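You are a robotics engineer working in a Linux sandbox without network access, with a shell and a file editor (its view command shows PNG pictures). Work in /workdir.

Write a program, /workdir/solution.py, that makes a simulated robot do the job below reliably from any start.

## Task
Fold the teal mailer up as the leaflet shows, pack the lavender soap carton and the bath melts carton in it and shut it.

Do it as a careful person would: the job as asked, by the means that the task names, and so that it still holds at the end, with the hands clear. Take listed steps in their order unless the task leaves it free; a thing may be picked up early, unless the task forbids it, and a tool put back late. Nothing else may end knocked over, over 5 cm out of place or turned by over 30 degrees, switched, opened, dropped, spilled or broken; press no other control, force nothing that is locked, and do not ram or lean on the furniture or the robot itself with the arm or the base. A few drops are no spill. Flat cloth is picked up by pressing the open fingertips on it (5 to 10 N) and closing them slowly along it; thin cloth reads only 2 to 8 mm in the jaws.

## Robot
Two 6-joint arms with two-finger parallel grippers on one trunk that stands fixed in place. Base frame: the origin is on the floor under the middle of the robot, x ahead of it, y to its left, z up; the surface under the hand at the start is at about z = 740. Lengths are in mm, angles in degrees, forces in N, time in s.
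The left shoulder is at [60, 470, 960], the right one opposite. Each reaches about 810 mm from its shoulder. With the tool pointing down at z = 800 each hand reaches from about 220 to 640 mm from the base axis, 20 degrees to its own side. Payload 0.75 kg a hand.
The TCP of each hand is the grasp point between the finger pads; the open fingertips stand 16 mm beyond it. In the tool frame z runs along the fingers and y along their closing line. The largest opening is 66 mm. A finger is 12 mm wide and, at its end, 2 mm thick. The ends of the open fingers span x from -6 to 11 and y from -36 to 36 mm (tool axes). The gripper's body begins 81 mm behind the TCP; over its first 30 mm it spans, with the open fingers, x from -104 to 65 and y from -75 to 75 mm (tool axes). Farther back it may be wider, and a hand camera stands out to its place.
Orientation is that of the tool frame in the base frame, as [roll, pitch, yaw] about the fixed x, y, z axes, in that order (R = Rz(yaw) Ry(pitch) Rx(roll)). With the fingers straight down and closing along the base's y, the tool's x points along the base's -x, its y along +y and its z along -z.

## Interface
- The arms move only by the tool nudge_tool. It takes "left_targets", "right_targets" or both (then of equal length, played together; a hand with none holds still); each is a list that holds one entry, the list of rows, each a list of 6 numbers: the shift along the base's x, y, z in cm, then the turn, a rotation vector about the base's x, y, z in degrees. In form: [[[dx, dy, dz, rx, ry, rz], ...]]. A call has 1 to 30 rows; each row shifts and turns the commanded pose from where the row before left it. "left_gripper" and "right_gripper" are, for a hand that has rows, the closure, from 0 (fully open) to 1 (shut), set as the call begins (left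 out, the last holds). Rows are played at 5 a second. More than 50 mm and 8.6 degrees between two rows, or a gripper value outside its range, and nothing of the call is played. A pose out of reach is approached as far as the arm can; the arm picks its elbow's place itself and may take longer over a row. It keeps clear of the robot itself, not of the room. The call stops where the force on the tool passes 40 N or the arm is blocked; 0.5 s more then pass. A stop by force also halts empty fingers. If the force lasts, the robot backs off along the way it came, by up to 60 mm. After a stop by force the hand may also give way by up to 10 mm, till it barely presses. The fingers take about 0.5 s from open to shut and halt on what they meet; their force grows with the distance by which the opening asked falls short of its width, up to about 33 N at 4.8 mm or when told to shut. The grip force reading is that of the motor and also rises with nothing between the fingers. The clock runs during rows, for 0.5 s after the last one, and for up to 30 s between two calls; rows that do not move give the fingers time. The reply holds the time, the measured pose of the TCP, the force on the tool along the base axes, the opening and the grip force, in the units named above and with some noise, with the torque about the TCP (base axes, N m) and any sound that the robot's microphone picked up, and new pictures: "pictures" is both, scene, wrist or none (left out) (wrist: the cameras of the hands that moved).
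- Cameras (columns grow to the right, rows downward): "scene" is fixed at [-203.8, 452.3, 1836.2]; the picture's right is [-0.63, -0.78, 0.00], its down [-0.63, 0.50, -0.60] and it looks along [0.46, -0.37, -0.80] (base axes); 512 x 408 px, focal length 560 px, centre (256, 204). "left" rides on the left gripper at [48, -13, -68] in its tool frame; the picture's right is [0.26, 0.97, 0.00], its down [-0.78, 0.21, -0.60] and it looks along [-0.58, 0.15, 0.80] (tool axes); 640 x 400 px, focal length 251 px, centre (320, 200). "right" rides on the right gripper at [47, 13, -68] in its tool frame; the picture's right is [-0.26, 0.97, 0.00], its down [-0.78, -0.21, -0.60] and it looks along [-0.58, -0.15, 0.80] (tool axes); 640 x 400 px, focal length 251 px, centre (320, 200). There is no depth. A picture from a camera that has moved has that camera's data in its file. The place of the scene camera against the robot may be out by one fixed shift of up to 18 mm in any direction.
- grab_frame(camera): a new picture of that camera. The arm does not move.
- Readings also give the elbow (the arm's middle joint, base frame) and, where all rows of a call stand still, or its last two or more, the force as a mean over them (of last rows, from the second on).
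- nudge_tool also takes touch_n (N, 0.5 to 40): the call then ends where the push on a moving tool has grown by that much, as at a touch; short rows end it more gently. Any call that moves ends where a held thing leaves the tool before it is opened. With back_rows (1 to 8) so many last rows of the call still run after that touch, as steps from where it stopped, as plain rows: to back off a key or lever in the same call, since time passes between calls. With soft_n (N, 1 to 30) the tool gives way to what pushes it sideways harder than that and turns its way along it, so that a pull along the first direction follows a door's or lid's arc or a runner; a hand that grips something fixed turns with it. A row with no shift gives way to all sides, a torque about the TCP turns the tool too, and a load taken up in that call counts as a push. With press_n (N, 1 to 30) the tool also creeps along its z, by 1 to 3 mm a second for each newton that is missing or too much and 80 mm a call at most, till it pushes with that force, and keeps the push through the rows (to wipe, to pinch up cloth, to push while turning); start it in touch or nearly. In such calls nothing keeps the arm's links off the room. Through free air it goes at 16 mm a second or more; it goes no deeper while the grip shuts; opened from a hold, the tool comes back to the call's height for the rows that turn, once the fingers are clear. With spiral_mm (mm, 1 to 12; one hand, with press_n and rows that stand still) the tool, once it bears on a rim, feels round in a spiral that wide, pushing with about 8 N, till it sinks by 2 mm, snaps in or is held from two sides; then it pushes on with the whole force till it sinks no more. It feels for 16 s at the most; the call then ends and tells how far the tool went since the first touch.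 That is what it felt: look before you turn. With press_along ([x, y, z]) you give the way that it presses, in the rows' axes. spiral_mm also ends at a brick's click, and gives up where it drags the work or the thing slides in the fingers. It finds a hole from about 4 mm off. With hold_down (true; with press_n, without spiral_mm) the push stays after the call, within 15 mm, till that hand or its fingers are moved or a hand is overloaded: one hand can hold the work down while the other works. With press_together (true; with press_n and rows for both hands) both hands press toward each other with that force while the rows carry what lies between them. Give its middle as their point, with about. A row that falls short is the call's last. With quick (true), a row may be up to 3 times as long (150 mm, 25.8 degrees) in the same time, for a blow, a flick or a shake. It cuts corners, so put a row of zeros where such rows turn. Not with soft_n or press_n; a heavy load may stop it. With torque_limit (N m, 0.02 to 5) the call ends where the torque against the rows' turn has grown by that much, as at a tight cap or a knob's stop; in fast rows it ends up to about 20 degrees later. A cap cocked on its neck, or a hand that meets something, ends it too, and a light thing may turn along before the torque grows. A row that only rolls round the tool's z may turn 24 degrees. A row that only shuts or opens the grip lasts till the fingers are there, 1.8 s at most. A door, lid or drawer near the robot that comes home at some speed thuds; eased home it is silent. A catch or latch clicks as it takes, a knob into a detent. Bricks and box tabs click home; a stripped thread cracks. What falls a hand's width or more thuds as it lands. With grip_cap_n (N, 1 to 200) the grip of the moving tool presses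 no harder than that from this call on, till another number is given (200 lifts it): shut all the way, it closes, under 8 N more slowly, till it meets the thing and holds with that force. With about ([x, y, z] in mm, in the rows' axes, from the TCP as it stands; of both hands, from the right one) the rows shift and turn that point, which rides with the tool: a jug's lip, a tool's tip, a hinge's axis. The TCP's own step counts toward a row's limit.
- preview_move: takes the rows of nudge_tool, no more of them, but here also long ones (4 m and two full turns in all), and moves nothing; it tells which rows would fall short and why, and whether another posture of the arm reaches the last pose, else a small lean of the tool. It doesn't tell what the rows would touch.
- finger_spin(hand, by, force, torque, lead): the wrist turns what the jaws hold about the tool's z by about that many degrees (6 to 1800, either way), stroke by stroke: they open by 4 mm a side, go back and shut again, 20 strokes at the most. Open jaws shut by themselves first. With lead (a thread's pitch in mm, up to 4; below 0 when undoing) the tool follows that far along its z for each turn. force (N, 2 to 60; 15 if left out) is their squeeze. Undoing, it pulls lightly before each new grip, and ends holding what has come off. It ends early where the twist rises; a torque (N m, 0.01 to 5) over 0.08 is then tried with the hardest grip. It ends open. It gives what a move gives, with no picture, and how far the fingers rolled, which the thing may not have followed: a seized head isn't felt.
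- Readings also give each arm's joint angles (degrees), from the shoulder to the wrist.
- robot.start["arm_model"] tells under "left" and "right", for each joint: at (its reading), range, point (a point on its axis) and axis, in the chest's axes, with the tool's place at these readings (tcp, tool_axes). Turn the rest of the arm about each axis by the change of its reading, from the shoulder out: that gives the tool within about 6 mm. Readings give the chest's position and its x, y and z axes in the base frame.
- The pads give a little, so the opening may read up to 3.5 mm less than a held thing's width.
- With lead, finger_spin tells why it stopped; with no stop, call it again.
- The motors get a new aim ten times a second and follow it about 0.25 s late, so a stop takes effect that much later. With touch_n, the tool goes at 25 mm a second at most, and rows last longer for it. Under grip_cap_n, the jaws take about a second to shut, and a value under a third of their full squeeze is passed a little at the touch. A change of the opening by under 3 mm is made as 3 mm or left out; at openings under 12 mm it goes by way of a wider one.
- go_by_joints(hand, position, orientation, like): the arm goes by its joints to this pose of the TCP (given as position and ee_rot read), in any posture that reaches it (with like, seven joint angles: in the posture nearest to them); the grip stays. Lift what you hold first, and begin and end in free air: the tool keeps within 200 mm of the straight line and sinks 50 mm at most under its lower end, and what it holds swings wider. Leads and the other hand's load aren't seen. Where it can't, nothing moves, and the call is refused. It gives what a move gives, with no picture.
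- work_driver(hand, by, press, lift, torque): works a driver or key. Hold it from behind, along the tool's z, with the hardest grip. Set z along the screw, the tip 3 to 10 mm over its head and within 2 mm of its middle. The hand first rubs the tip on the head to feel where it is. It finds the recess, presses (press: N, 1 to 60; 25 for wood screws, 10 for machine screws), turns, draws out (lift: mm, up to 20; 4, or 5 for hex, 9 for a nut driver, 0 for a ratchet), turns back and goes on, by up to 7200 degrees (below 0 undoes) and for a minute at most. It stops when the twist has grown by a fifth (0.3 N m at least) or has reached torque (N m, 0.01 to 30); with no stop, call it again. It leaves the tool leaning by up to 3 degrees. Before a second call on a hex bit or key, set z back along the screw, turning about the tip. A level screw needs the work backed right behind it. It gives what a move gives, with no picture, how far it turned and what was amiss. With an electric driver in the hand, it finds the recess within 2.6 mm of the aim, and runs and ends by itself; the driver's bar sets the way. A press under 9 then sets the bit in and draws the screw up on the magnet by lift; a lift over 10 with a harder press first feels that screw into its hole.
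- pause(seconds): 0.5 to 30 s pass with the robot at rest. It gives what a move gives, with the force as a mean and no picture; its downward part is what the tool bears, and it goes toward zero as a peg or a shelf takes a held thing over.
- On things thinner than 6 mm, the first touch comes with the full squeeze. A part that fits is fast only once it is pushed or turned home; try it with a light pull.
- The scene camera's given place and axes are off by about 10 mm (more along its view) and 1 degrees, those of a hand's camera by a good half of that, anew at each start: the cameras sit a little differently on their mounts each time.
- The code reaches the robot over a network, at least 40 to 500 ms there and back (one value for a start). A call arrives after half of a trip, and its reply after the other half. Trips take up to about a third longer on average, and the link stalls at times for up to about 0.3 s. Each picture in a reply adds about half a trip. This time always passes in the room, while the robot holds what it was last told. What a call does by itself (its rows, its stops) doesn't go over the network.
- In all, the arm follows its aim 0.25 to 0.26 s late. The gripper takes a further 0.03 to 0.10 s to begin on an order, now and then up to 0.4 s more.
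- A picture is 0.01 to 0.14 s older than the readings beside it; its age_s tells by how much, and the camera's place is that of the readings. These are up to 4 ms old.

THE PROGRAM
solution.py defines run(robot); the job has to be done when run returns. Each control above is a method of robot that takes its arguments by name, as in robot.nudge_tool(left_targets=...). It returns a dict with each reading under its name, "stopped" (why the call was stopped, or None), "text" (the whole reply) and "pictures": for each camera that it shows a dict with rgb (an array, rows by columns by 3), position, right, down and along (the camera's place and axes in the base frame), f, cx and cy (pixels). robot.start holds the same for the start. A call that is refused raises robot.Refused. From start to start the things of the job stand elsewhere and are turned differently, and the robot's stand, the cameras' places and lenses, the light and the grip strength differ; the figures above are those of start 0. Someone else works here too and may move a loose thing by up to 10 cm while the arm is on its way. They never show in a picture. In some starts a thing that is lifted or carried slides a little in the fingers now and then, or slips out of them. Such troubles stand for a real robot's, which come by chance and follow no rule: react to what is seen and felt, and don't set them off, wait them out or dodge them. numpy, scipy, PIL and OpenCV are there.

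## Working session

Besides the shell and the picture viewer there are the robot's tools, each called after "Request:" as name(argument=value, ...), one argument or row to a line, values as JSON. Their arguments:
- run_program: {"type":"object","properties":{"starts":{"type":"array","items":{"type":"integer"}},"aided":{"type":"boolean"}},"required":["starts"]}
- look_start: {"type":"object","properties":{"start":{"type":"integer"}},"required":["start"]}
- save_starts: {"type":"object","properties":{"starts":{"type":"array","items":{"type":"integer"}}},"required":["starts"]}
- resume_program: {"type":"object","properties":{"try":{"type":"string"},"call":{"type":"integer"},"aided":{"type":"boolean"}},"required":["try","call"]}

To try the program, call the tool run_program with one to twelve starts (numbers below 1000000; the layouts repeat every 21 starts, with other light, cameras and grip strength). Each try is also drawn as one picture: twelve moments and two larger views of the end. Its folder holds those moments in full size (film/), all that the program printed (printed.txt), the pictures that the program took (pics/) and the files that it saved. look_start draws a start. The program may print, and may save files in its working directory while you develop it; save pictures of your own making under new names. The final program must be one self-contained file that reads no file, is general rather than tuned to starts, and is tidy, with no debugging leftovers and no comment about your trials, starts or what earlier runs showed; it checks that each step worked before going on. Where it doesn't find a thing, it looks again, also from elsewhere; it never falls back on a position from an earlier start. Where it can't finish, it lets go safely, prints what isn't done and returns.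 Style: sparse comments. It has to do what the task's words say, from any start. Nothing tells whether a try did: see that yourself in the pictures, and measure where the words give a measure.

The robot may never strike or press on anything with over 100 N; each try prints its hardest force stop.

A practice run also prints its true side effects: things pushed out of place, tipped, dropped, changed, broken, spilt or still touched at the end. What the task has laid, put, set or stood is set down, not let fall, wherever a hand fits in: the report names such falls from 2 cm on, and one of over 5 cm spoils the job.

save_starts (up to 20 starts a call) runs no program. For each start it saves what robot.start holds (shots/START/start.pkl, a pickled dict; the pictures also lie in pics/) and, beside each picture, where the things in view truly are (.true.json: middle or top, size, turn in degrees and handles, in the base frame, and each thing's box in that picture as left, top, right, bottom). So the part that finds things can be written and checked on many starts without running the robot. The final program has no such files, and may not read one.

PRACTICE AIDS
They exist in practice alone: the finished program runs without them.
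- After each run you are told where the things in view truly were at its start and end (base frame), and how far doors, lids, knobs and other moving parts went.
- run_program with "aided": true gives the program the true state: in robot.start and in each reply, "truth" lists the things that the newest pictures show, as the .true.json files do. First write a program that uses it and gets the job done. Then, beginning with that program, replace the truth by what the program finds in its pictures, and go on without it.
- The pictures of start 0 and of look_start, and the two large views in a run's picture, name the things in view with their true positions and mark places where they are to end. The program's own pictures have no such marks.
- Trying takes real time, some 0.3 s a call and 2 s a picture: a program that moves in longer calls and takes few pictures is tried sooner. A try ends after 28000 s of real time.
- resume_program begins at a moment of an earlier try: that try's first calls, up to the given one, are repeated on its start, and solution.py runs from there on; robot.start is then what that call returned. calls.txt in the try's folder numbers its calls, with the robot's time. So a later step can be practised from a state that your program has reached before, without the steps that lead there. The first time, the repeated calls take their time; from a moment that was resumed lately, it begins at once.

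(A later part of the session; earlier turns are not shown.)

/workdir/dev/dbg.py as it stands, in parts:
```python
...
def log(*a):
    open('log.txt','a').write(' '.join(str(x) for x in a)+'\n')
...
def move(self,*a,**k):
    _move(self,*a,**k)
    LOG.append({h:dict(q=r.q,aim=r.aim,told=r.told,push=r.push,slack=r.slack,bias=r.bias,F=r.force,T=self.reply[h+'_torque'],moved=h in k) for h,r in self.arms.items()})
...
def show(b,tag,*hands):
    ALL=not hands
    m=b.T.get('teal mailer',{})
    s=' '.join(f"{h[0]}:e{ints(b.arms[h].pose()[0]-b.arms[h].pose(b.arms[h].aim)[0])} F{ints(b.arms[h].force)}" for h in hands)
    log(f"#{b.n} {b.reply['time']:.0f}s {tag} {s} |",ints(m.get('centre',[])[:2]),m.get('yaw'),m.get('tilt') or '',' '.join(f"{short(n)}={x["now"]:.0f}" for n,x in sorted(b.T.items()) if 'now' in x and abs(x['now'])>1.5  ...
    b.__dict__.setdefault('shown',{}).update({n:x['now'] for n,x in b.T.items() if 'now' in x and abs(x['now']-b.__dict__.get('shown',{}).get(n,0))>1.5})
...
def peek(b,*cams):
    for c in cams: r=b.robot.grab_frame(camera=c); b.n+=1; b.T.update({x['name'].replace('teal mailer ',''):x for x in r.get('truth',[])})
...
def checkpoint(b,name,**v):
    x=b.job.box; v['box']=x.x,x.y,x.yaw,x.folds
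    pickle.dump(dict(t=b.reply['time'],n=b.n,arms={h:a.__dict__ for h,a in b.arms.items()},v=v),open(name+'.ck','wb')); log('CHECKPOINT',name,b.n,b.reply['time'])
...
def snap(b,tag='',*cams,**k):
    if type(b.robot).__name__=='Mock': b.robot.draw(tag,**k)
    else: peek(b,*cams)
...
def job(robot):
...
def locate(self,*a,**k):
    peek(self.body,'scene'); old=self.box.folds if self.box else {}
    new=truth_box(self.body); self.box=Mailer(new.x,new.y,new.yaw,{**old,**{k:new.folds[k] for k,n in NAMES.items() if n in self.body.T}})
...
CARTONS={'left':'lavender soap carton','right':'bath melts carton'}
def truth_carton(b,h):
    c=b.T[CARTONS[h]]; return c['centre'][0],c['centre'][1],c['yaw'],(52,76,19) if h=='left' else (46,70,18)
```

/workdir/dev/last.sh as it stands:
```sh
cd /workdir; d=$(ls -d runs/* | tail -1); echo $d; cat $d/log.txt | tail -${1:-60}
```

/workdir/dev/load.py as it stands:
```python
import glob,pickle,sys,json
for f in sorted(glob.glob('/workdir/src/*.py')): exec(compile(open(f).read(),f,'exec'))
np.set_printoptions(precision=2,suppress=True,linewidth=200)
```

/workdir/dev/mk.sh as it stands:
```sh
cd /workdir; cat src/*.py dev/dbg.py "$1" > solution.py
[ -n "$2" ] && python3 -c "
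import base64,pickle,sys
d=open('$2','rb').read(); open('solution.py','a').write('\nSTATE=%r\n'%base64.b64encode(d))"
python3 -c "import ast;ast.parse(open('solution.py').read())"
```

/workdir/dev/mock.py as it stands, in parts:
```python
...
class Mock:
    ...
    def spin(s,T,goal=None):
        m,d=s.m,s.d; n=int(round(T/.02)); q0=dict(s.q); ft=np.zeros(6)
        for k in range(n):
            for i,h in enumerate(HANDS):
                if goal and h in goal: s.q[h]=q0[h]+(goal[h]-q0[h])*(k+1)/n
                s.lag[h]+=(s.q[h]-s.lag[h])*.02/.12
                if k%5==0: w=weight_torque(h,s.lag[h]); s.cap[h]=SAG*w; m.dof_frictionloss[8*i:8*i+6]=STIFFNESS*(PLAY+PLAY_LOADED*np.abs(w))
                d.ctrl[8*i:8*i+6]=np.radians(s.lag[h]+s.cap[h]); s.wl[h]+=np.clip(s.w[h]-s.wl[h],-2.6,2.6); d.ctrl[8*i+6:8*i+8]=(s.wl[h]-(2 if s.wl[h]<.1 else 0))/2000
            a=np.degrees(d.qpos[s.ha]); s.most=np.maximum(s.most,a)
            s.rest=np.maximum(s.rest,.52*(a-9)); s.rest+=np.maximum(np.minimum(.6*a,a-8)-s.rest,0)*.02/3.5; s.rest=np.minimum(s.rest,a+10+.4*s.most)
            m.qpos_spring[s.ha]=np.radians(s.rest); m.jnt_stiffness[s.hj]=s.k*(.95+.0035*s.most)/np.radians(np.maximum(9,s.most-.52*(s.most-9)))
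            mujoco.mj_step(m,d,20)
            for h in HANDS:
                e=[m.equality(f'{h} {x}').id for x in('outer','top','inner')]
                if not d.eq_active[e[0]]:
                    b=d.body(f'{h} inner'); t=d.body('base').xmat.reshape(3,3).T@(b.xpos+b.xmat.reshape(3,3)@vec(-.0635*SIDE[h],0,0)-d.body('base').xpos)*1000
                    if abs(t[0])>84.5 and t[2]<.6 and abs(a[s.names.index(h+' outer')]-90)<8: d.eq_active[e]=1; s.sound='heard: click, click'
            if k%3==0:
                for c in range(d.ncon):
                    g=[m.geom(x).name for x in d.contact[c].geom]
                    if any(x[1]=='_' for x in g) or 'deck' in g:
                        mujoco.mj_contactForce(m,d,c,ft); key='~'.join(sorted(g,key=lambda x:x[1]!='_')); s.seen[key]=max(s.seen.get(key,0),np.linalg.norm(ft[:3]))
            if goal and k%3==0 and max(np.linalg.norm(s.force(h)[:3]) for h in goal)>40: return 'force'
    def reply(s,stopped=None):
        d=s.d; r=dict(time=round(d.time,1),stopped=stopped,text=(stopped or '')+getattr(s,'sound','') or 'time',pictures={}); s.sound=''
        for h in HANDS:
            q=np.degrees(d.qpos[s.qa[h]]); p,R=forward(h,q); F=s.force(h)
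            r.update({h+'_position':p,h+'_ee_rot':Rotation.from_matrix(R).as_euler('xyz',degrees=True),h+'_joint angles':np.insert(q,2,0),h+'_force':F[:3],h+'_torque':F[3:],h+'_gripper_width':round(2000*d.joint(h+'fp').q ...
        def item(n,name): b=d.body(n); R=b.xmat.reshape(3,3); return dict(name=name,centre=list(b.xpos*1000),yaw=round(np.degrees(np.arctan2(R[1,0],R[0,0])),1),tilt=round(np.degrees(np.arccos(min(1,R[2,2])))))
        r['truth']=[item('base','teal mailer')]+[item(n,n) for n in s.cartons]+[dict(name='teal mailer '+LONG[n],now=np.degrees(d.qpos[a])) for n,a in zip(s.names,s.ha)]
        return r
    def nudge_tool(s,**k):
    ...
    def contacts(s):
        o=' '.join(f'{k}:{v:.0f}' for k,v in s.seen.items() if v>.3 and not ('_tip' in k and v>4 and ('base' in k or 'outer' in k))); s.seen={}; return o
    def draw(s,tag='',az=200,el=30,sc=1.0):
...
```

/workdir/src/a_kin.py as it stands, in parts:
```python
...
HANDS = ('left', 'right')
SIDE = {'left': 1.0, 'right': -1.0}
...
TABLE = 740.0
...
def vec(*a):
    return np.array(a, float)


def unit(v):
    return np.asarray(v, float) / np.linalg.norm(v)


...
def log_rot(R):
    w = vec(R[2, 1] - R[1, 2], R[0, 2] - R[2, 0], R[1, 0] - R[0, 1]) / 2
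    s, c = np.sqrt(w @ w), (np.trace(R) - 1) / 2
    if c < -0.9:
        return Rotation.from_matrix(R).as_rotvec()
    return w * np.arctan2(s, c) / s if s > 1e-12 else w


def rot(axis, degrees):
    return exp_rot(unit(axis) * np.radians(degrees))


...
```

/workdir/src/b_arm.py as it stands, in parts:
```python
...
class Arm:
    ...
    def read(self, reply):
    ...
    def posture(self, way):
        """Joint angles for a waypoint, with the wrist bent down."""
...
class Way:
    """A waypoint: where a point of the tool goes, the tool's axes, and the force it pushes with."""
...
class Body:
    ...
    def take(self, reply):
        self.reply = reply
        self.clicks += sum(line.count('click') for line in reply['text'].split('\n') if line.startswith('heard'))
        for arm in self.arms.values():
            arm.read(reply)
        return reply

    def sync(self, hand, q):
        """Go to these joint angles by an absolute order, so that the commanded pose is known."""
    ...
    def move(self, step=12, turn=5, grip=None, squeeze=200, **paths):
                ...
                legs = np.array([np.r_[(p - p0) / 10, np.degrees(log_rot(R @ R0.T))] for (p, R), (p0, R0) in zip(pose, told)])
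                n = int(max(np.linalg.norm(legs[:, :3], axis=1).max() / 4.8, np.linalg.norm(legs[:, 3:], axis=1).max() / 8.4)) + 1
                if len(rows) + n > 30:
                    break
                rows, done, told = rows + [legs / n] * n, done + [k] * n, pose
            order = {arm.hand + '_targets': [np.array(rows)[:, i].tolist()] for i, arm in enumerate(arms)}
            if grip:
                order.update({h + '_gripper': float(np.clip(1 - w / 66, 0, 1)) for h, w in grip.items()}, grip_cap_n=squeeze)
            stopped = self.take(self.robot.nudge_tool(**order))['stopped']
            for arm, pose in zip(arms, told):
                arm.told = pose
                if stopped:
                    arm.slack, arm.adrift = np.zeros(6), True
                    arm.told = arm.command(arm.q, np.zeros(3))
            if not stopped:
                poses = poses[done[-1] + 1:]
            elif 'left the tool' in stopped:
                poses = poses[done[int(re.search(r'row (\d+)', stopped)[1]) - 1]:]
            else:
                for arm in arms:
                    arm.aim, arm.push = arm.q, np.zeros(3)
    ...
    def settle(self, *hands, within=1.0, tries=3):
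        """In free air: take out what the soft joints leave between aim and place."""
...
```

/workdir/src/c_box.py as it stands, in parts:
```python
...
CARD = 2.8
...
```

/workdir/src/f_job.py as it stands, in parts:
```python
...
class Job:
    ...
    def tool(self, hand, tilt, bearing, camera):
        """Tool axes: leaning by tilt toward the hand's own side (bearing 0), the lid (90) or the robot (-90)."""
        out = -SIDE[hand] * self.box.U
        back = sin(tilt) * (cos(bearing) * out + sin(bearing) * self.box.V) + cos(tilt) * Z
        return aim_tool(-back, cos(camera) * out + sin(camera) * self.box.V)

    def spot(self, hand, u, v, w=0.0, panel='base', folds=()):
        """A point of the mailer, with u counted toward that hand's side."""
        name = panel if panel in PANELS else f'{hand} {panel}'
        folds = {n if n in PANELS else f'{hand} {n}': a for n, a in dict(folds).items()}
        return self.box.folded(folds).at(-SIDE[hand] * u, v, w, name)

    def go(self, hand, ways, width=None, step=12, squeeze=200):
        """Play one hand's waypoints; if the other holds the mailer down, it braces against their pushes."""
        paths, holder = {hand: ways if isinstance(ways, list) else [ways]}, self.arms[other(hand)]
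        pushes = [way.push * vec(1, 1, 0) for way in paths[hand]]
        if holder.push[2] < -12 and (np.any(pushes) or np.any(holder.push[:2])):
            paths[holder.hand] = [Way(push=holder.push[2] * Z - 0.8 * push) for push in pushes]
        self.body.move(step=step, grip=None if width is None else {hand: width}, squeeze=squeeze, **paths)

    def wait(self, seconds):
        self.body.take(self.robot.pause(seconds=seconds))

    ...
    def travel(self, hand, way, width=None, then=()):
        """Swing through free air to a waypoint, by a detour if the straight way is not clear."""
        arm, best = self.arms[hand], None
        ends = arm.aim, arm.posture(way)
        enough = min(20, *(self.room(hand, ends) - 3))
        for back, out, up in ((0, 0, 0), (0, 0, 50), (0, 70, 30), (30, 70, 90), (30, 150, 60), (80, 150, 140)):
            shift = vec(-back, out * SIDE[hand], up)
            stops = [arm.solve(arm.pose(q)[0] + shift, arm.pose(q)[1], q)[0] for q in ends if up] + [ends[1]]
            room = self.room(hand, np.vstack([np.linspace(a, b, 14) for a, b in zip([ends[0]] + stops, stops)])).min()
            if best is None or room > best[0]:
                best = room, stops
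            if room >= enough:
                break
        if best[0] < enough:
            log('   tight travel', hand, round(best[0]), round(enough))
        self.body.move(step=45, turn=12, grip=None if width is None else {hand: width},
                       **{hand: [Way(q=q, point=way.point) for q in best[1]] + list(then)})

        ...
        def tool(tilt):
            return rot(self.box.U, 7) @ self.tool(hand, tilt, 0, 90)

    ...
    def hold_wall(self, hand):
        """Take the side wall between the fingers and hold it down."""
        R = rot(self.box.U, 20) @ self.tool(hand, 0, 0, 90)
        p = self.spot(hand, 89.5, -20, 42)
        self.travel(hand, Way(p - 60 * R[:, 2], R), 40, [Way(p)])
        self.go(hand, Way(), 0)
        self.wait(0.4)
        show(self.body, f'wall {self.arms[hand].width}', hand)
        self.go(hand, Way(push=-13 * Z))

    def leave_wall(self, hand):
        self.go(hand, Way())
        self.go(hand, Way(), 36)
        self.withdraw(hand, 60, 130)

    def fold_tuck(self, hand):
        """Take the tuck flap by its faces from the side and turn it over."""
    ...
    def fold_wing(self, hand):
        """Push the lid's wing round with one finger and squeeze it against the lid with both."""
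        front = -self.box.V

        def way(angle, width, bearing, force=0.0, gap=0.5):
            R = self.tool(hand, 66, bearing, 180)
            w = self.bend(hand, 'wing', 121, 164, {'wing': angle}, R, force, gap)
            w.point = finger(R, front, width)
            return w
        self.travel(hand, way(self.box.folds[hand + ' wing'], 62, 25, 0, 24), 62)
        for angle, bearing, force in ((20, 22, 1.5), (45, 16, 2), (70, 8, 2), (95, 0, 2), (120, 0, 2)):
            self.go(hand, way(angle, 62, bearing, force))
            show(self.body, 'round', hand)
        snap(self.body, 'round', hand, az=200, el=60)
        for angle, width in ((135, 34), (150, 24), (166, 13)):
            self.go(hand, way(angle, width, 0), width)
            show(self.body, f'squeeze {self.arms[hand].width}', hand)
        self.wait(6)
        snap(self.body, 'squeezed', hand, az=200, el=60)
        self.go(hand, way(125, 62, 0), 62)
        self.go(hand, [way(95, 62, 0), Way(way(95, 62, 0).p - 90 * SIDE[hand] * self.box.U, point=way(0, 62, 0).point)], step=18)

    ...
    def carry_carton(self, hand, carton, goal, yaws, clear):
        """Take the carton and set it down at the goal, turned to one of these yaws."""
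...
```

View /workdir/runs/059_start15/film.png

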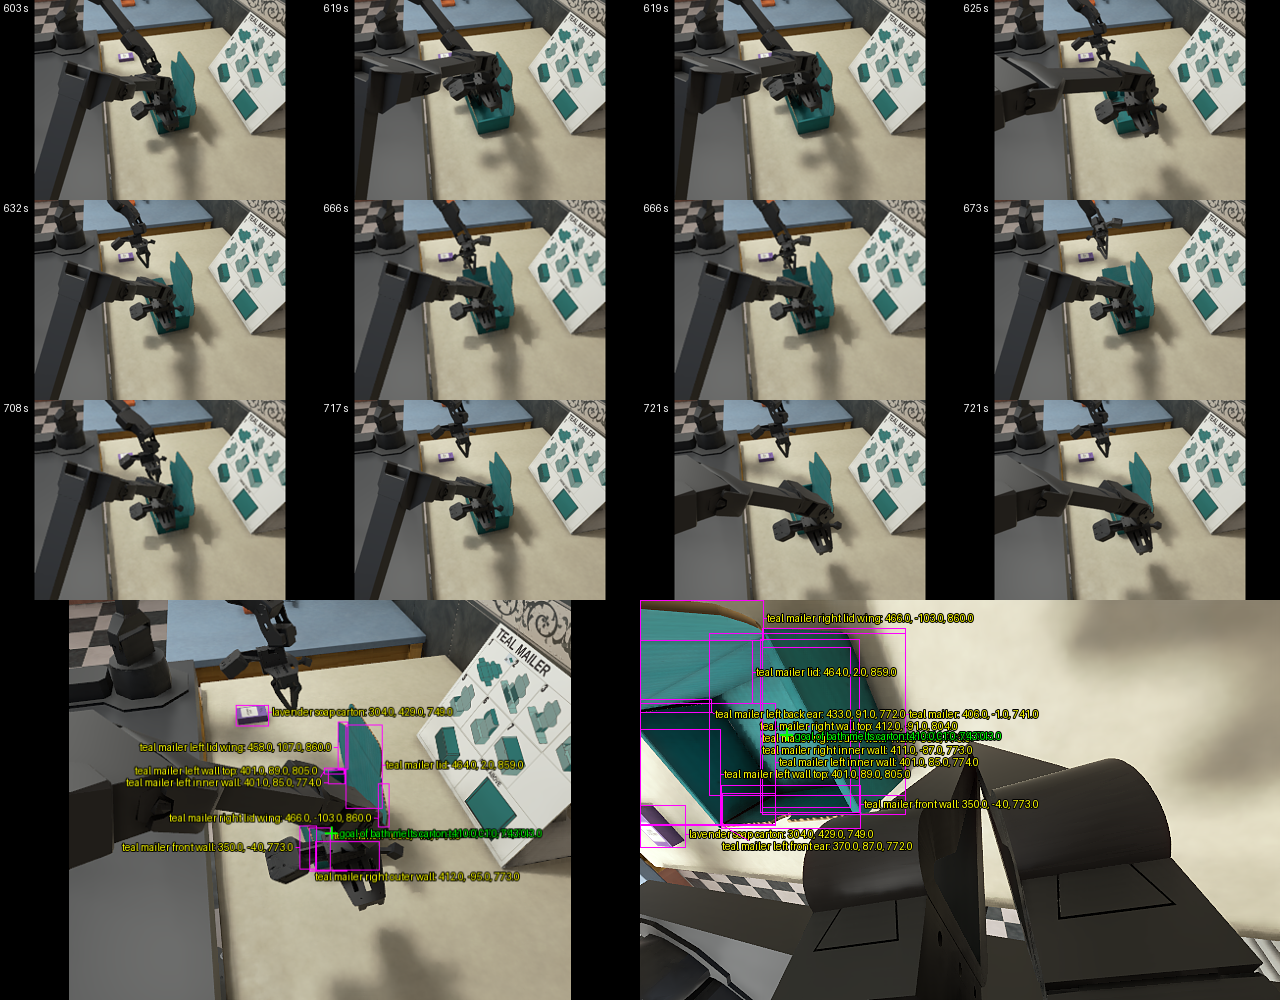

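```bash
cd /workdir; cat >> src/f_job.py <<'E'

    def pack(self, hand, carton):
        arm, (x, y, yaw, size) = self.arms[hand], carton
        u = 29 if hand == 'left' else 34
        there = rot(self.box.U, 10) @ self.tool(hand, 0, 0, 90)
        here = min((rot(Z, yaw - self.box.yaw + flip) @ there for flip in (0, 180)), key=lambda R: np.linalg.norm(log_rot(R @ there.T)))
        p, goal = vec(x, y, TABLE + 6) - 4 * unit(here[:, 0] * vec(1, 1, 0)), self.spot(hand, u, -3, CARD + 6)
        self.travel(hand, Way(p + 80 * Z, here), 66, [Way(p + 30 * Z)])
        self.body.settle(hand)
        self.go(hand, Way(p), step=10)
        self.go(hand, Way(), 0, squeeze=9)
        self.wait(0.7)
        show(self.body, f'gripped {arm.width}', hand)
        self.go(hand, [Way(p + 15 * Z), Way(p + 105 * Z)], step=20)
        over = Way(goal + 95 * Z - 20 * self.box.V, there)
        self.body.move(step=30, turn=10, **{hand: [Way(q=arm.posture(Way(over.p - 110 * SIDE[hand] * self.box.U - 25 * self.box.V, there))), over]})
        self.body.settle(hand)
        show(self.body, 'over', hand)
        snap(self.body, 'over', hand)
        self.go(hand, [Way(goal + 70 * Z - 2 * self.box.V), Way(goal + 22 * Z)], step=12)
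        self.body.settle(hand, within=1.5)
        show(self.body, 'inside', hand)
        self.go(hand, Way(goal), step=6)
        show(self.body, 'down', hand)
        snap(self.body, 'down', hand)
        self.go(hand, Way(), size[0] + 7)
        show(self.body, f'let go {arm.width}', hand)
        self.go(hand, [Way(goal + 30 * Z), Way(goal + 85 * Z - 15 * self.box.V), Way(goal + 95 * Z - 30 * self.box.V - 140 * SIDE[hand] * self.box.U)], step=20)
E
cat > dev/e39.py <<'E'
def main(robot):
    j,b=job(robot); show(b,'begin')
    j.travel('right',Way(vec(300,-400,860),tool('right',0,0,-100)),66)
    j.travel('left',Way(vec(300,400,860),tool('left',0,0,-100)),66)
    peek(b,'left','right','scene')
    C={h:truth_carton(b,h) for h in HANDS}; log(C)
    for h in HANDS:
        j.pack(h,C[h]); j.locate(); peek(b,h); show(b,'packed'); log(b.T.get(CARTONS[h]))
    checkpoint(b,'packed')
E
sed -i "s/^def truth_carton(b,h):/def truth_carton(b,h):/" dev/dbg.py
sh dev/mk.sh dev/e39.py
python3 dev/mock.py "x=406,y=0,yaw=-87,stiff=1.2,folds=BOXED,cartons={'lavender soap carton':(304,429,90,(52,76,19)),'bath melts carton':(299,-430,-90,(46,70,18))}" | head -48
```

```text
#3 5s begin  | 406,0 -87.0  BW=89 FW=89 LBE=90 LFE=90 LIW=90 LOW=90 LWT=90 RBE=90 RFE=90 RIW=90 ROW=90 RWT=90 
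{'left': (np.float64(303.2704479903588), np.float64(430.37143230331577), np.float64(90.7), (52, 76, 19)), 'right': (np.float64(299.77887262180957), np.float64(-431.495733918879), np.float64(-89.2), (46, 70, 18))}
#12 16s gripped 51.7 l:e0,0,0 F1,0,3 | 406,0 -87.0   l_tipp~lavender soap carton:27 l_tipm~lavender soap carton:27
#15 27s over l:e0,0,-1 F-3,5,0 | 406,0 -87.0   l_tipp~lavender soap carton:17 l_tipm~lavender soap carton:17
#16 30s inside l:e0,0,-1 F1,-1,1 | 406,0 -87.0   l_tipp~lavender soap carton:17 l_tipm~lavender soap carton:17
#17 31s down l:e0,0,0 F0,-1,2 | 406,0 -87.0   l_tipp~lavender soap carton:17 l_tipm~lavender soap carton:17
#18 32s let go 59.0 l:e0,0,0 F0,-1,1 | 406,0 -87.0   l_tipp~lavender soap carton:17 l_tipm~lavender soap carton:17
#21 35s packed  | 406,0 -87.0  BW=89 FW=89 LBE=90 LFE=90 LIW=90 LOW=90 LWT=90 RBE=90 RFE=90 RIW=90 ROW=90 RWT=90 
{'name': 'lavender soap carton', 'centre': [np.float64(405.2542388857139), np.float64(29.19735647316637), np.float64(752.3427072913275)], 'yaw': np.float64(93.1), 'tilt': 0}
#25 42s gripped 45.7 r:e0,0,0 F1,0,3 | 406,0 -87.1   r_tipp~bath melts carton:17 r_tipm~bath melts carton:17
#29 54s over r:e0,0,0 F-3,-5,0 | 406,0 -87.2   r_tipp~bath melts carton:17 r_tipm~bath melts carton:17
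#30 56s inside r:e0,0,0 F1,1,1 | 406,0 -87.2   r_tipp~bath melts carton:17 r_tipm~bath melts carton:17
#31 57s down r:e0,0,1 F0,1,2 | 406,0 -87.2   r_tipp~bath melts carton:17 r_tipm~bath melts carton:17
#32 58s let go 53.0 r:e0,0,0 F0,1,1 | 406,0 -87.2   r_tipp~bath melts carton:17 r_tipm~bath melts carton:17
#35 61s packed  | 406,0 -87.2  BW=89 FW=89 LBE=90 LFE=90 LIW=90 LOW=90 LWT=90 RBE=90 RFE=90 RIW=90 ROW=90 RWT=90 
{'name': 'bath melts carton', 'centre': [np.float64(412.8460906269343), np.float64(-33.44741540435021), np.float64(751.8293283685939)], 'yaw': np.float64(-87.1), 'tilt': 0}
CHECKPOINT packed 35 61.4
  {'left': array([  49.,   19.,  105.,  -10.,   50., -122.]), 'right': array([  46.,   19.,  104.,   -9.,   49., -131.])} real 5s
```

```bash
cd /workdir; sh dev/mk.sh dev/e39.py runs/059_start15/boxed.ck
```

```text
(no output)
```

Request:
resume_program(
  try="runs/059_start15",
  call=398,
  aided=true,
)

```text
start 15: the program ran to its end; ended at 804 s after 53 calls; force stops 0; side effects: none; picture: runs/060_start15/film.png
truly, at the start (base frame, mm): teal mailer middle [348.0, 19.0, 741.0], turned -96.0 degrees; lavender soap carton middle [535.0, 204.0, 749.0], turned 55.0 degrees; teal mailer inside top [352.0, 19.0, 743.0], turned -96.0 degrees; bath melts carton middle [442.0, -269.0, 749.0], turned -25.0 degrees; teal mailer right inner wall middle [327.0, -174.0, 741.0], turned to 0.0 degrees (shut 90.0, open 0.0); teal mailer right wall top middle [330.0, -140.0, 741.0], turned to 0.0 degrees (shut 90.0, open 0.0); teal mailer right outer wall middle [334.0, -105.0, 741.0], turned to -0.0 degrees (shut 90.0, open 0.0); teal mailer right front ear middle [249.0, -86.0, 741.0], turned to -0.0 degrees (shut 90.0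, open 0.0); teal mailer right back ear middle [422.0, -105.0, 741.0], turned to 0.0 degrees (shut 90.0, open 0.0); teal mailer front wall middle [261.0, 29.0, 741.0], turned to 0.0 degrees (shut 90.0, open 0.0); teal mailer right lid wing middle [510.0, -105.0, 741.0], turned to 0.0 degrees (shut 90.0, open 0.0); teal mailer back wall middle [436.0, 9.0, 741.0], turned to -0.0 degrees (shut 90.0, open 0.0); teal mailer lid middle [521.0, 0.0, 741.0], turned to -0.0 degrees (shut 90.0, open 0.0); teal mailer left front ear middle [275.0, 143.0, 741.0], turned to -0.0 degrees (shut 90.0, open 0.0); teal mailer left outer wall middle [362.0, 143.0, 741.0], turned to -0.0 degrees (shut 90.0, open 0.0)
truly, at the end (base frame, mm): teal mailer middle [405.0, 3.0, 741.0], turned -88.0 degrees; lavender soap carton middle [304.0, 429.0, 749.0], turned 90.0 degrees; teal mailer inside top [409.0, 3.0, 743.0], turned -88.0 degrees; bath melts carton middle [299.0, -430.0, 749.0], turned -90.0 degrees; teal mailer left wall top middle [401.0, 93.0, 805.0], turned to 83.2 degrees (shut 90.0, open 0.0); teal mailer left lid wing middle [458.0, 111.0, 860.0], turned to 0.0 degrees (shut 90.0, open 0.0); teal mailer right lid wing middle [463.0, -100.0, 860.0], turned to 9.2 degrees (shut 90.0, open 0.0); teal mailer right wall top middle [409.0, -87.0, 804.0], turned to 94.0 degrees (shut 90.0, open 0.0); teal mailer left front ear middle [369.0, 92.0, 772.0], turned to 89.5 degrees (shut 90.0, open 0.0); teal mailer left outer wall middle [401.0, 96.0, 773.0], turned to 89.6 degrees (shut 90.0, open 0.0); teal mailer left inner wall middle [401.0, 89.0, 774.0], turned to 96.1 degrees (shut 90.0, open 0.0); teal mailer right front ear middle [377.0, -88.0, 772.0], turned to 89.5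 degrees (shut 90.0, open 0.0); teal mailer right outer wall middle [409.0, -90.0, 773.0], turned to 89.6 degrees (shut 90.0, open 0.0); teal mailer right inner wall middle [408.0, -83.0, 773.0], turned to 85.4 degrees (shut 90.0, open 0.0); teal mailer front wall middle [348.0, 1.0, 773.0], turned to 89.3 degrees (shut 90.0, open 0.0); teal mailer lid middle [462.0, 5.0, 859.0], turned to 0.7 degrees (shut 90.0, open 0.0)
truly, parts that move: teal mailer right inner wall turns from 90 (shut) to 0 (open) degrees: 0 at the start, 0 to 85.4 on the way, 85.4 at the end; teal mailer right wall top turns from 90 (shut) to 0 (open) degrees: 0 at the start, 0 to 94 on the way, 94 at the end; teal mailer right outer wall turns from 90 (shut) to 0 (open) degrees: -0 at the start, -0 to 89.6 on the way, 89.6 at the end; teal mailer right front ear turns from 90 (shut) to 0 (open) degrees: -0 at the start, -0 to 89.5 on the way, 89.5 at the end; teal mailer right back ear turns from 90 (shut) to 0 (open) degrees: 0 at the start, 0 to 89.5 on the way, 89.5 at the end; teal mailer front wall turns from 90 (shut) to 0 (open) degrees: 0 at the start, 0 to 89.3 on the way, 89.3 at the end; teal mailer right lid wing turns from 90 (shut) to 0 (open) degrees: 0 at the start, 0 to 9.2 on the way, 9.2 at the end; teal mailer back wall turns from 90 (shut) to 0 (open) degrees: -0 at the start, -0 to 89.3 on the way, 89.3 at the end
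```

```bash
cd /workdir; sh dev/last.sh 50
```

```text
runs/060_start15
   ! 0 taken
#399 721s begin  | 406,-1 -87.0  FW=89 LBE=90 LFE=90 LIW=96 LOW=90 LWT=83 RBE=90 RFE=90 RIW=85 RLW=9 ROW=90 RWT=94 
{'left': (304.0, 429.0, 90.0, (52, 76, 19)), 'right': (299.0, -430.0, -90.0, (46, 70, 18))}
   ! 405 left hand out of reach, approached as far as the arm can: row 16 (row 16: the arm would meet the robot's body; short by 6.0 mm and 0.0 degrees)
   ! 408 left hand out of reach, approached as far as the arm can: row 1 (row 1: the arm would meet the robot's body; short by 6.0 mm and 0.0 degrees)
#410 741s gripped 0.0 l:e1,0,25 F0,-1,1 | 406,-1 -87.0   
#416 755s over l:e1,1,12 F0,0,-1 | 406,-1 -87.0  BW=89 
#421 760s inside l:e-2,8,-1 F-1,1,1 | 406,-1 -87.0   
#422 761s down l:e-2,7,4 F1,-1,2 | 406,-1 -87.0   
#424 762s let go 58.9 l:e-2,7,4 F0,0,1 | 405,3 -88.0   
#427 766s packed  | 405,3 -88.0  BW=89 FW=89 LBE=90 LIW=96 LOW=90 LWT=83 RFE=90 RIW=85 ROW=90 RWT=94 
{'name': 'lavender soap carton', 'centre': [304.0, 429.0, 749.0], 'size': [52.0, 76.0, 19.0], 'yaw': 90.0, 'tilt': 0, 'foot_top_z': [740.0, 759.0]}
   ! 428 right hand out of reach, approached as far as the arm can: row 16 (row 16: the arm would meet the robot's body; short by 9.0 mm and 0.0 degrees)
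   ! 429 right hand out of reach, approached as far as the arm can: row 1 (row 1: the arm would meet the robot's body; short by 7.0 mm and 0.0 degrees)
   ! 432 right hand out of reach, approached as far as the arm can: row 1 (row 1: the arm would meet the robot's body; short by 10.0 mm and 0.0 degrees)
#434 779s gripped 0.0 r:e-3,1,38 F-1,1,1 | 405,3 -88.0   
#440 793s over r:e-3,-6,14 F0,0,1 | 405,3 -88.0   
#445 798s inside r:e-2,-7,20 F-1,-4,1 | 405,3 -88.0   
#446 800s down r:e-4,-7,22 F0,-1,2 | 405,3 -88.0   
#448 801s let go 52.7 r:e-4,-9,19 F0,-1,1 | 405,3 -88.0   
#451 804s packed  | 405,3 -88.0  FW=89 LBE=90 LFE=90 LIW=96 LOW=90 LWT=83 RFE=90 RIW=85 RLW=9 ROW=90 RWT=94 
{'name': 'bath melts carton', 'centre': [299.0, -430.0, 749.0], 'size': [46.0, 70.0, 18.0], 'yaw': -90.0, 'tilt': 0, 'foot_top_z': [740.0, 758.0]}
CHECKPOINT packed 451 804.1
```

```bash
cd /workdir; python3 - <<'E'
s=open('src/b_arm.py').read()
s=s.replace("""            stopped = self.take(self.robot.nudge_tool(**order))['stopped']
            for arm, pose in zip(arms, told):
                arm.told = pose
""","""            stopped = self.take(self.robot.nudge_tool(**order))['stopped']
            for arm, pose in zip(arms, told):
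                arm.told = pose
                arm.adrift |= f'{arm.hand} hand out of reach' in self.reply['text']
""")
open('src/b_arm.py','w').write(s)
s=open('src/f_job.py').read()
s=s.replace("""        arm, best = self.arms[hand], None
        ends =""","""        arm, best = self.arms[hand], None
        if arm.adrift:
            arm.bias = np.zeros(6)
            self.body.sync(hand, arm.q)
        ends =""")
open('src/f_job.py','w').write(s)
E
cat > dev/e39.py <<'E'
def main(robot):
    j,b=job(robot); show(b,'begin')
    C={'left': (304.0, 429.0, 90.0, (52, 76, 19)), 'right': (299.0, -430.0, -90.0, (46, 70, 18))}
    for h in HANDS:
        s=SIDE[h]
        j.carry_carton(h,C[h],vec(350,410*s,TABLE+1),(90+40*s,-90+40*s),50); peek(b,h,'scene'); c=truth_carton(b,h); log(c)
        j.pack(h,c); j.locate(); peek(b,h); show(b,'packed'); log(b.T.get(CARTONS[h]))
    checkpoint(b,'packed')
E
sh dev/mk.sh dev/e39.py runs/059_start15/boxed.ck
```

```text
(no output)
```

Request:
resume_program(
  try="runs/059_start15",
  call=398,
  aided=true,
)

```text
start 15: the program ran to its end; ended at 843 s after 84 calls; force stops 0; side effects: none; picture: runs/061_start15/film.png
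truly, at the start (base frame, mm): teal mailer middle [348.0, 19.0, 741.0], turned -96.0 degrees; lavender soap carton middle [535.0, 204.0, 749.0], turned 55.0 degrees; teal mailer inside top [352.0, 19.0, 743.0], turned -96.0 degrees; bath melts carton middle [442.0, -269.0, 749.0], turned -25.0 degrees; teal mailer right inner wall middle [327.0, -174.0, 741.0], turned to 0.0 degrees (shut 90.0, open 0.0); teal mailer right wall top middle [330.0, -140.0, 741.0], turned to 0.0 degrees (shut 90.0, open 0.0); teal mailer right outer wall middle [334.0, -105.0, 741.0], turned to -0.0 degrees (shut 90.0, open 0.0); teal mailer right front ear middle [249.0, -86.0, 741.0], turned to -0.0 degrees (shut 90.0, open 0.0); teal mailer right back ear middle [422.0, -105.0, 741.0], turned to 0.0 degrees (shut 90.0, open 0.0); teal mailer front wall middle [261.0, 29.0, 741.0], turned to 0.0 degrees (shut 90.0, open 0.0); teal mailer right lid wing middle [510.0, -105.0, 741.0], turned to 0.0 degrees (shut 90.0, open 0.0); teal mailer back wall middle [436.0, 9.0, 741.0], turned to -0.0 degrees (shut 90.0, open 0.0); teal mailer lid middle [521.0, 0.0, 741.0], turned to -0.0 degrees (shut 90.0, open 0.0); teal mailer left front ear middle [275.0, 143.0, 741.0], turned to -0.0 degrees (shut 90.0, open 0.0); teal mailer left outer wall middle [362.0, 143.0, 741.0], turned to -0.0 degrees (shut 90.0, open 0.0)
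truly, at the end (base frame, mm): teal mailer middle [406.0, -2.0, 741.0], turned -87.0 degrees; lavender soap carton middle [407.0, 28.0, 752.0], turned 93.0 degrees; teal mailer inside top [410.0, -2.0, 743.0], turned -87.0 degrees; bath melts carton middle [412.0, -34.0, 752.0], turned 93.0 degrees; teal mailer right wall top middle [411.0, -92.0, 804.0], turned to 94.0 degrees (shut 90.0, open 0.0); teal mailer left wall top middle [401.0, 88.0, 805.0], turned to 83.2 degrees (shut 90.0, open 0.0); teal mailer right lid wing middle [465.0, -104.0, 860.0], turned to 9.2 degrees (shut 90.0, open 0.0); teal mailer left lid wing middle [457.0, 106.0, 860.0], turned to 0.0 degrees (shut 90.0, open 0.0); teal mailer right front ear middle [379.0, -94.0, 772.0], turned to 89.5 degrees (shut 90.0, open 0.0); teal mailer right outer wall middle [411.0, -95.0, 773.0], turned to 89.6 degrees (shut 90.0, open 0.0); teal mailer left front ear middle [369.0, 86.0, 772.0], turned to 89.5 degrees (shut 90.0, open 0.0); teal mailer left outer wall middle [401.0, 92.0, 773.0], turned to 89.6 degrees (shut 90.0, open 0.0); teal mailer right inner wall middle [411.0, -88.0, 773.0], turned to 85.4 degrees (shut 90.0, open 0.0); teal mailer left inner wall middle [401.0, 84.0, 774.0], turned to 96.1 degrees (shut 90.0, open 0.0); teal mailer front wall middle [349.0, -5.0, 773.0], turned to 89.3 degrees (shut 90.0, open 0.0); teal mailer lid middle [463.0, 1.0, 859.0], turned to 0.7 degrees (shut 90.0, open 0.0)
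truly, parts that move: teal mailer right inner wall turns from 90 (shut) to 0 (open) degrees: 0 at the start, 0 to 85.4 on the way, 85.4 at the end; teal mailer right wall top turns from 90 (shut) to 0 (open) degrees: 0 at the start, 0 to 94 on the way, 94 at the end; teal mailer right outer wall turns from 90 (shut) to 0 (open) degrees: -0 at the start, -0 to 89.6 on the way, 89.6 at the end; teal mailer right front ear turns from 90 (shut) to 0 (open) degrees: -0 at the start, -0 to 89.5 on the way, 89.5 at the end; teal mailer right back ear turns from 90 (shut) to 0 (open) degrees: 0 at the start, 0 to 89.5 on the way, 89.5 at the end; teal mailer front wall turns from 90 (shut) to 0 (open) degrees: 0 at the start, 0 to 89.3 on the way, 89.3 at the end; teal mailer right lid wing turns from 90 (shut) to 0 (open) degrees: 0 at the start, 0 to 9.2 on the way, 9.2 at the end; teal mailer back wall turns from 90 (shut) to 0 (open) degrees: -0 at the start, -0 to 89.3 on the way, 89.3 at the end
```

```bash
cd /workdir; sh dev/last.sh 50
```

```text
runs/061_start15
   ! 0 taken
#399 721s begin  | 406,-1 -87.0  LBE=90 LFE=90 LIW=96 LOW=90 LWT=83 RBE=90 RFE=90 RIW=85 RLW=9 ROW=90 RWT=94 
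#408 736s gripped 51.8 l:e1,0,1 F0,0,6 | 406,-1 -87.0  BW=89 FW=89 
(348.0, 410.0, 130.0, (52, 76, 19))
#426 761s gripped 51.5 l:e2,-1,0 F1,0,2 | 406,-1 -87.0   
#432 773s over l:e0,0,-1 F2,-4,-2 | 406,-1 -87.0   
#435 776s inside l:e1,0,0 F-3,3,0 | 406,-1 -87.0   
#436 778s down l:e1,0,2 F0,0,1 | 406,-1 -87.0   
#438 779s let go 58.7 l:e2,0,2 F0,-1,1 | 406,-1 -87.0   
#441 782s packed  | 406,-1 -87.0  BW=89 FW=89 LBE=90 LFE=90 LIW=96 LOW=90 LWT=83 RFE=90 RIW=85 RLW=9 ROW=90 RWT=94 
{'name': 'lavender soap carton', 'centre': [408.0, 29.0, 752.0], 'size': [52.0, 76.0, 19.0], 'yaw': 93.0, 'tilt': 0, 'foot_top_z': [743.0, 762.0]}
#450 798s gripped 45.3 r:e-1,-1,0 F0,0,5 | 406,-1 -87.0   
(349.0, -410.0, 49.0, (46, 70, 18))
#468 823s gripped 45.3 r:e-2,1,-1 F-1,-1,2 | 406,-1 -87.0   
#473 834s over r:e2,1,4 F0,0,-3 | 406,-1 -87.0   
#476 837s inside r:e1,0,1 F-3,-4,1 | 406,-1 -87.0   
#477 839s down r:e1,0,0 F0,0,0 | 406,-1 -87.0   
#479 840s let go 53.1 r:e1,-1,0 F-1,-1,1 | 406,-1 -87.0   
#482 843s packed  | 406,-2 -87.0  FW=89 LBE=90 LFE=90 LIW=96 LOW=90 LWT=83 RFE=90 RIW=85 RLW=9 ROW=90 RWT=94 
{'name': 'bath melts carton', 'centre': [412.0, -34.0, 752.0], 'size': [46.0, 70.0, 18.0], 'yaw': 93.0, 'tilt': 0, 'foot_top_z': [743.0, 761.0]}
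CHECKPOINT packed 482 843.0
```

```bash
cd /workdir; python3 - <<'E'
s=open('src/f_job.py').read()
s=s.replace("""R = rot(self.box.U, 20) @ self.tool(hand, 0, 0, 90)
        p = self.spot(hand, 89.5, -20, 42)""","""R = rot(self.box.U, 34) @ self.tool(hand, 0, 0, 90)
        p = self.spot(hand, 89.5, -10, 49)""")
s=s.replace("((20, 22, 1.5), (45, 16, 2), (70, 8, 2), (95, 0, 2), (120, 0, 2))","((20, 22, 3), (45, 16, 4), (70, 8, 4.5), (95, 0, 5), (120, 0, 5))")
open('src/f_job.py','w').write(s)
s=open('dev/mock.py').read()
s=s.replace("if any(x[1]=='_' for x in g) or 'deck' in g:","if any(x[1]=='_' for x in g) or 'deck' in g or any('wing' in x or x=='tuck' for x in g):")
s=s.replace("and ('base' in k or 'outer' in k)))","and ('base' in k or 'outer' in k or 'inner' in k)) and not ('_finger' in k and ('outer' in k or 'inner' in k)))")
open('dev/mock.py','w').write(s)
E
cat > dev/e36.py <<'E'
def main(robot):
    j,b=job(robot); show(b,'begin')
    j.hold_wall('left'); j.locate(); show(b,'held','left')
    j.fold_tuck('right'); j.locate(); show(b,'tuck'); checkpoint(b,'tuck')
    j.fold_wing('right'); j.locate(); show(b,'wing'); checkpoint(b,'wing1')
    j.leave_wall('left'); j.hold_wall('right'); j.locate()
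    j.fold_wing('left'); j.locate(); show(b,'wing'); 
    j.leave_wall('right'); j.locate(); checkpoint(b,'wing2')
E
sh dev/mk.sh dev/e36.py; python3 dev/mock.py "x=405,y=0,yaw=-90,stiff=1.2,folds=BOXED" | head -48
```

```text
#3 5s begin  | 405,0 -90.0  BW=89 FW=89 LBE=90 LFE=90 LIW=90 LOW=90 LWT=90 RBE=90 RFE=90 RIW=90 ROW=90 RWT=90 
#6 12s wall 8.5 l:e0,0,0 F-2,3,1 | 405,-1 -90.2   
#8 13s held l:e3,4,-2 F-3,-1,6 | 408,3 -89.8   
#12 23s pinched 1.7 r:e0,1,0 F-5,-1,1 | 405,5 -89.5   r_tipp~tuck:30 r_fingerp~tuck:1 r_tipm~tuck:32
#14 35s turned r:e-4,3,1 F-3,1,1 | 409,9 -88.1  L=5 RLW=-3 TF=124 r_tipp~tuck:27 r_fingerp~tuck:8 r_tipm~tuck:28 r_fingerm~tuck:3 r_carrm~right wing:1 l_fingerp~front:5
#18 40s tuck  | 407,9 -88.4  BW=90 FW=87 LBE=90 LFE=90 LIW=91 LOW=90 LWT=91 RBE=90 RFE=90 RIW=90 ROW=90 RWT=90 TF=71 l_fingerp~front:2 r_tipp~tuck:25 r_tipm~tuck:25 r_fingerm~tuck:3 r_carrm~right wing:1
CHECKPOINT tuck 18 40.3
#21 49s round r:e-2,2,0 F7,0,-1 | 404,8 -90.5 1 BW=92 L=5 RLW=6 l_fingerp~front:2 r_tipm~right wing:3
#22 50s round r:e0,-1,1 F7,-3,-1 | 403,8 -90.7 1 RLW=25 r_tipm~right wing:5
#23 52s round r:e2,-2,1 F6,-4,-1 | 404,8 -89.8 1 RLW=55 r_tipm~right wing:6
#24 53s round r:e5,-4,2 F5,-4,-1 | 405,9 -89.0 1 RLW=88 l_fingerp~front:2 r_tipm~right wing:6
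#25 54s round r:e12,-9,2 F-3,-9,2 | 408,11 -86.7 1 FW=86 RLW=107 l_fingerp~front:6 r_tipm~right wing:7
#26 55s squeeze 33.9 r:e14,-13,0 F5,-4,-1 | 413,17 -86.3  BW=88 L=4 RLW=103 r_tipm~right wing:7 l_fingerp~front:5
#27 56s squeeze 24.3 r:e15,-15,1 F-3,-8,3 | 416,20 -85.2  RLW=108 r_tipm~right wing:7 r_tipp~lid:6 l_fingerp~front:5
#28 56s squeeze 14.1 r:e17,-17,0 F-3,-8,2 | 417,22 -85.1  RLW=120 r_tipp~lid:13 r_tipm~right wing:15 l_fingerp~front:5
#32 66s wing  | 406,13 -88.5  BW=91 FW=84 LBE=90 LFE=90 LIW=91 LOW=90 LWT=91 RBE=90 RFE=90 RIW=90 RLW=67 ROW=90 RWT=90 TF=71 l_fingerp~front:7 r_tipp~lid:9 r_tipm~right wing:12
CHECKPOINT wing1 32 65.5
#39 84s wall 8.5 r:e1,0,0 F-2,-3,1 | 414,14 -88.4  BW=89 FW=89 l_fingerp~front:2
#45 103s round l:e-2,-2,1 F7,-1,-1 | 410,12 -87.3 1 BW=92 LLW=8 L=6 l_tipp~left wing:3
#46 104s round l:e-2,-1,1 F6,2,-1 | 410,12 -87.4 1 LLW=32 l_tipp~left wing:5
#47 105s round l:e0,0,1 F5,3,-1 | 411,11 -88.3 1 LLW=57 l_tipp~left wing:5 r_fingerm~front:3
#48 107s round l:e3,1,1 F4,3,-1 | 412,10 -89.0 1 LLW=86 L=3 l_tipp~left wing:5 r_fingerm~front:3
#49 108s round l:e7,5,3 F-4,7,3 | 414,9 -90.5 1 LLW=107 l_tipp~left wing:6 r_fingerm~front:4
#50 109s squeeze 34.0 l:e10,10,2 F3,4,1 | 415,6 -90.9 1 BW=85 L=3 l_tipp~left wing:6 r_fingerm~front:2
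#51 110s squeeze 24.4 l:e13,13,3 F-4,9,5 | 418,5 -92.0 1 FW=87 LLW=115 L=2 l_tipp~left wing:11 l_tipm~lid:9 r_fingerm~front:6
#52 110s squeeze 14.1 l:e14,14,3 F-4,9,5 | 419,3 -92.7 1 BW=87 LLW=130 l_tipp~left wing:14 l_tipm~lid:14 r_fingerm~front:6
#56 119s wing  | 415,3 -89.8  BW=91 FW=86 LBE=90 LFE=90 LIW=90 LLW=74 LOW=90 LWT=90 RBE=90 RFE=90 RIW=91 RLW=67 ROW=90 RWT=91 TF=71 l_tipp~left wing:11 l_tipm~lid:8 r_fingerm~front:6
CHECKPOINT wing2 60 124.3
 r_fingerm~front:2 {'left': array([ 12.,  35., 108.,  85.,  63.,  41.]), 'right': array([ 55.,  11., 127., -55.,  33., -82.])} real 29s
```

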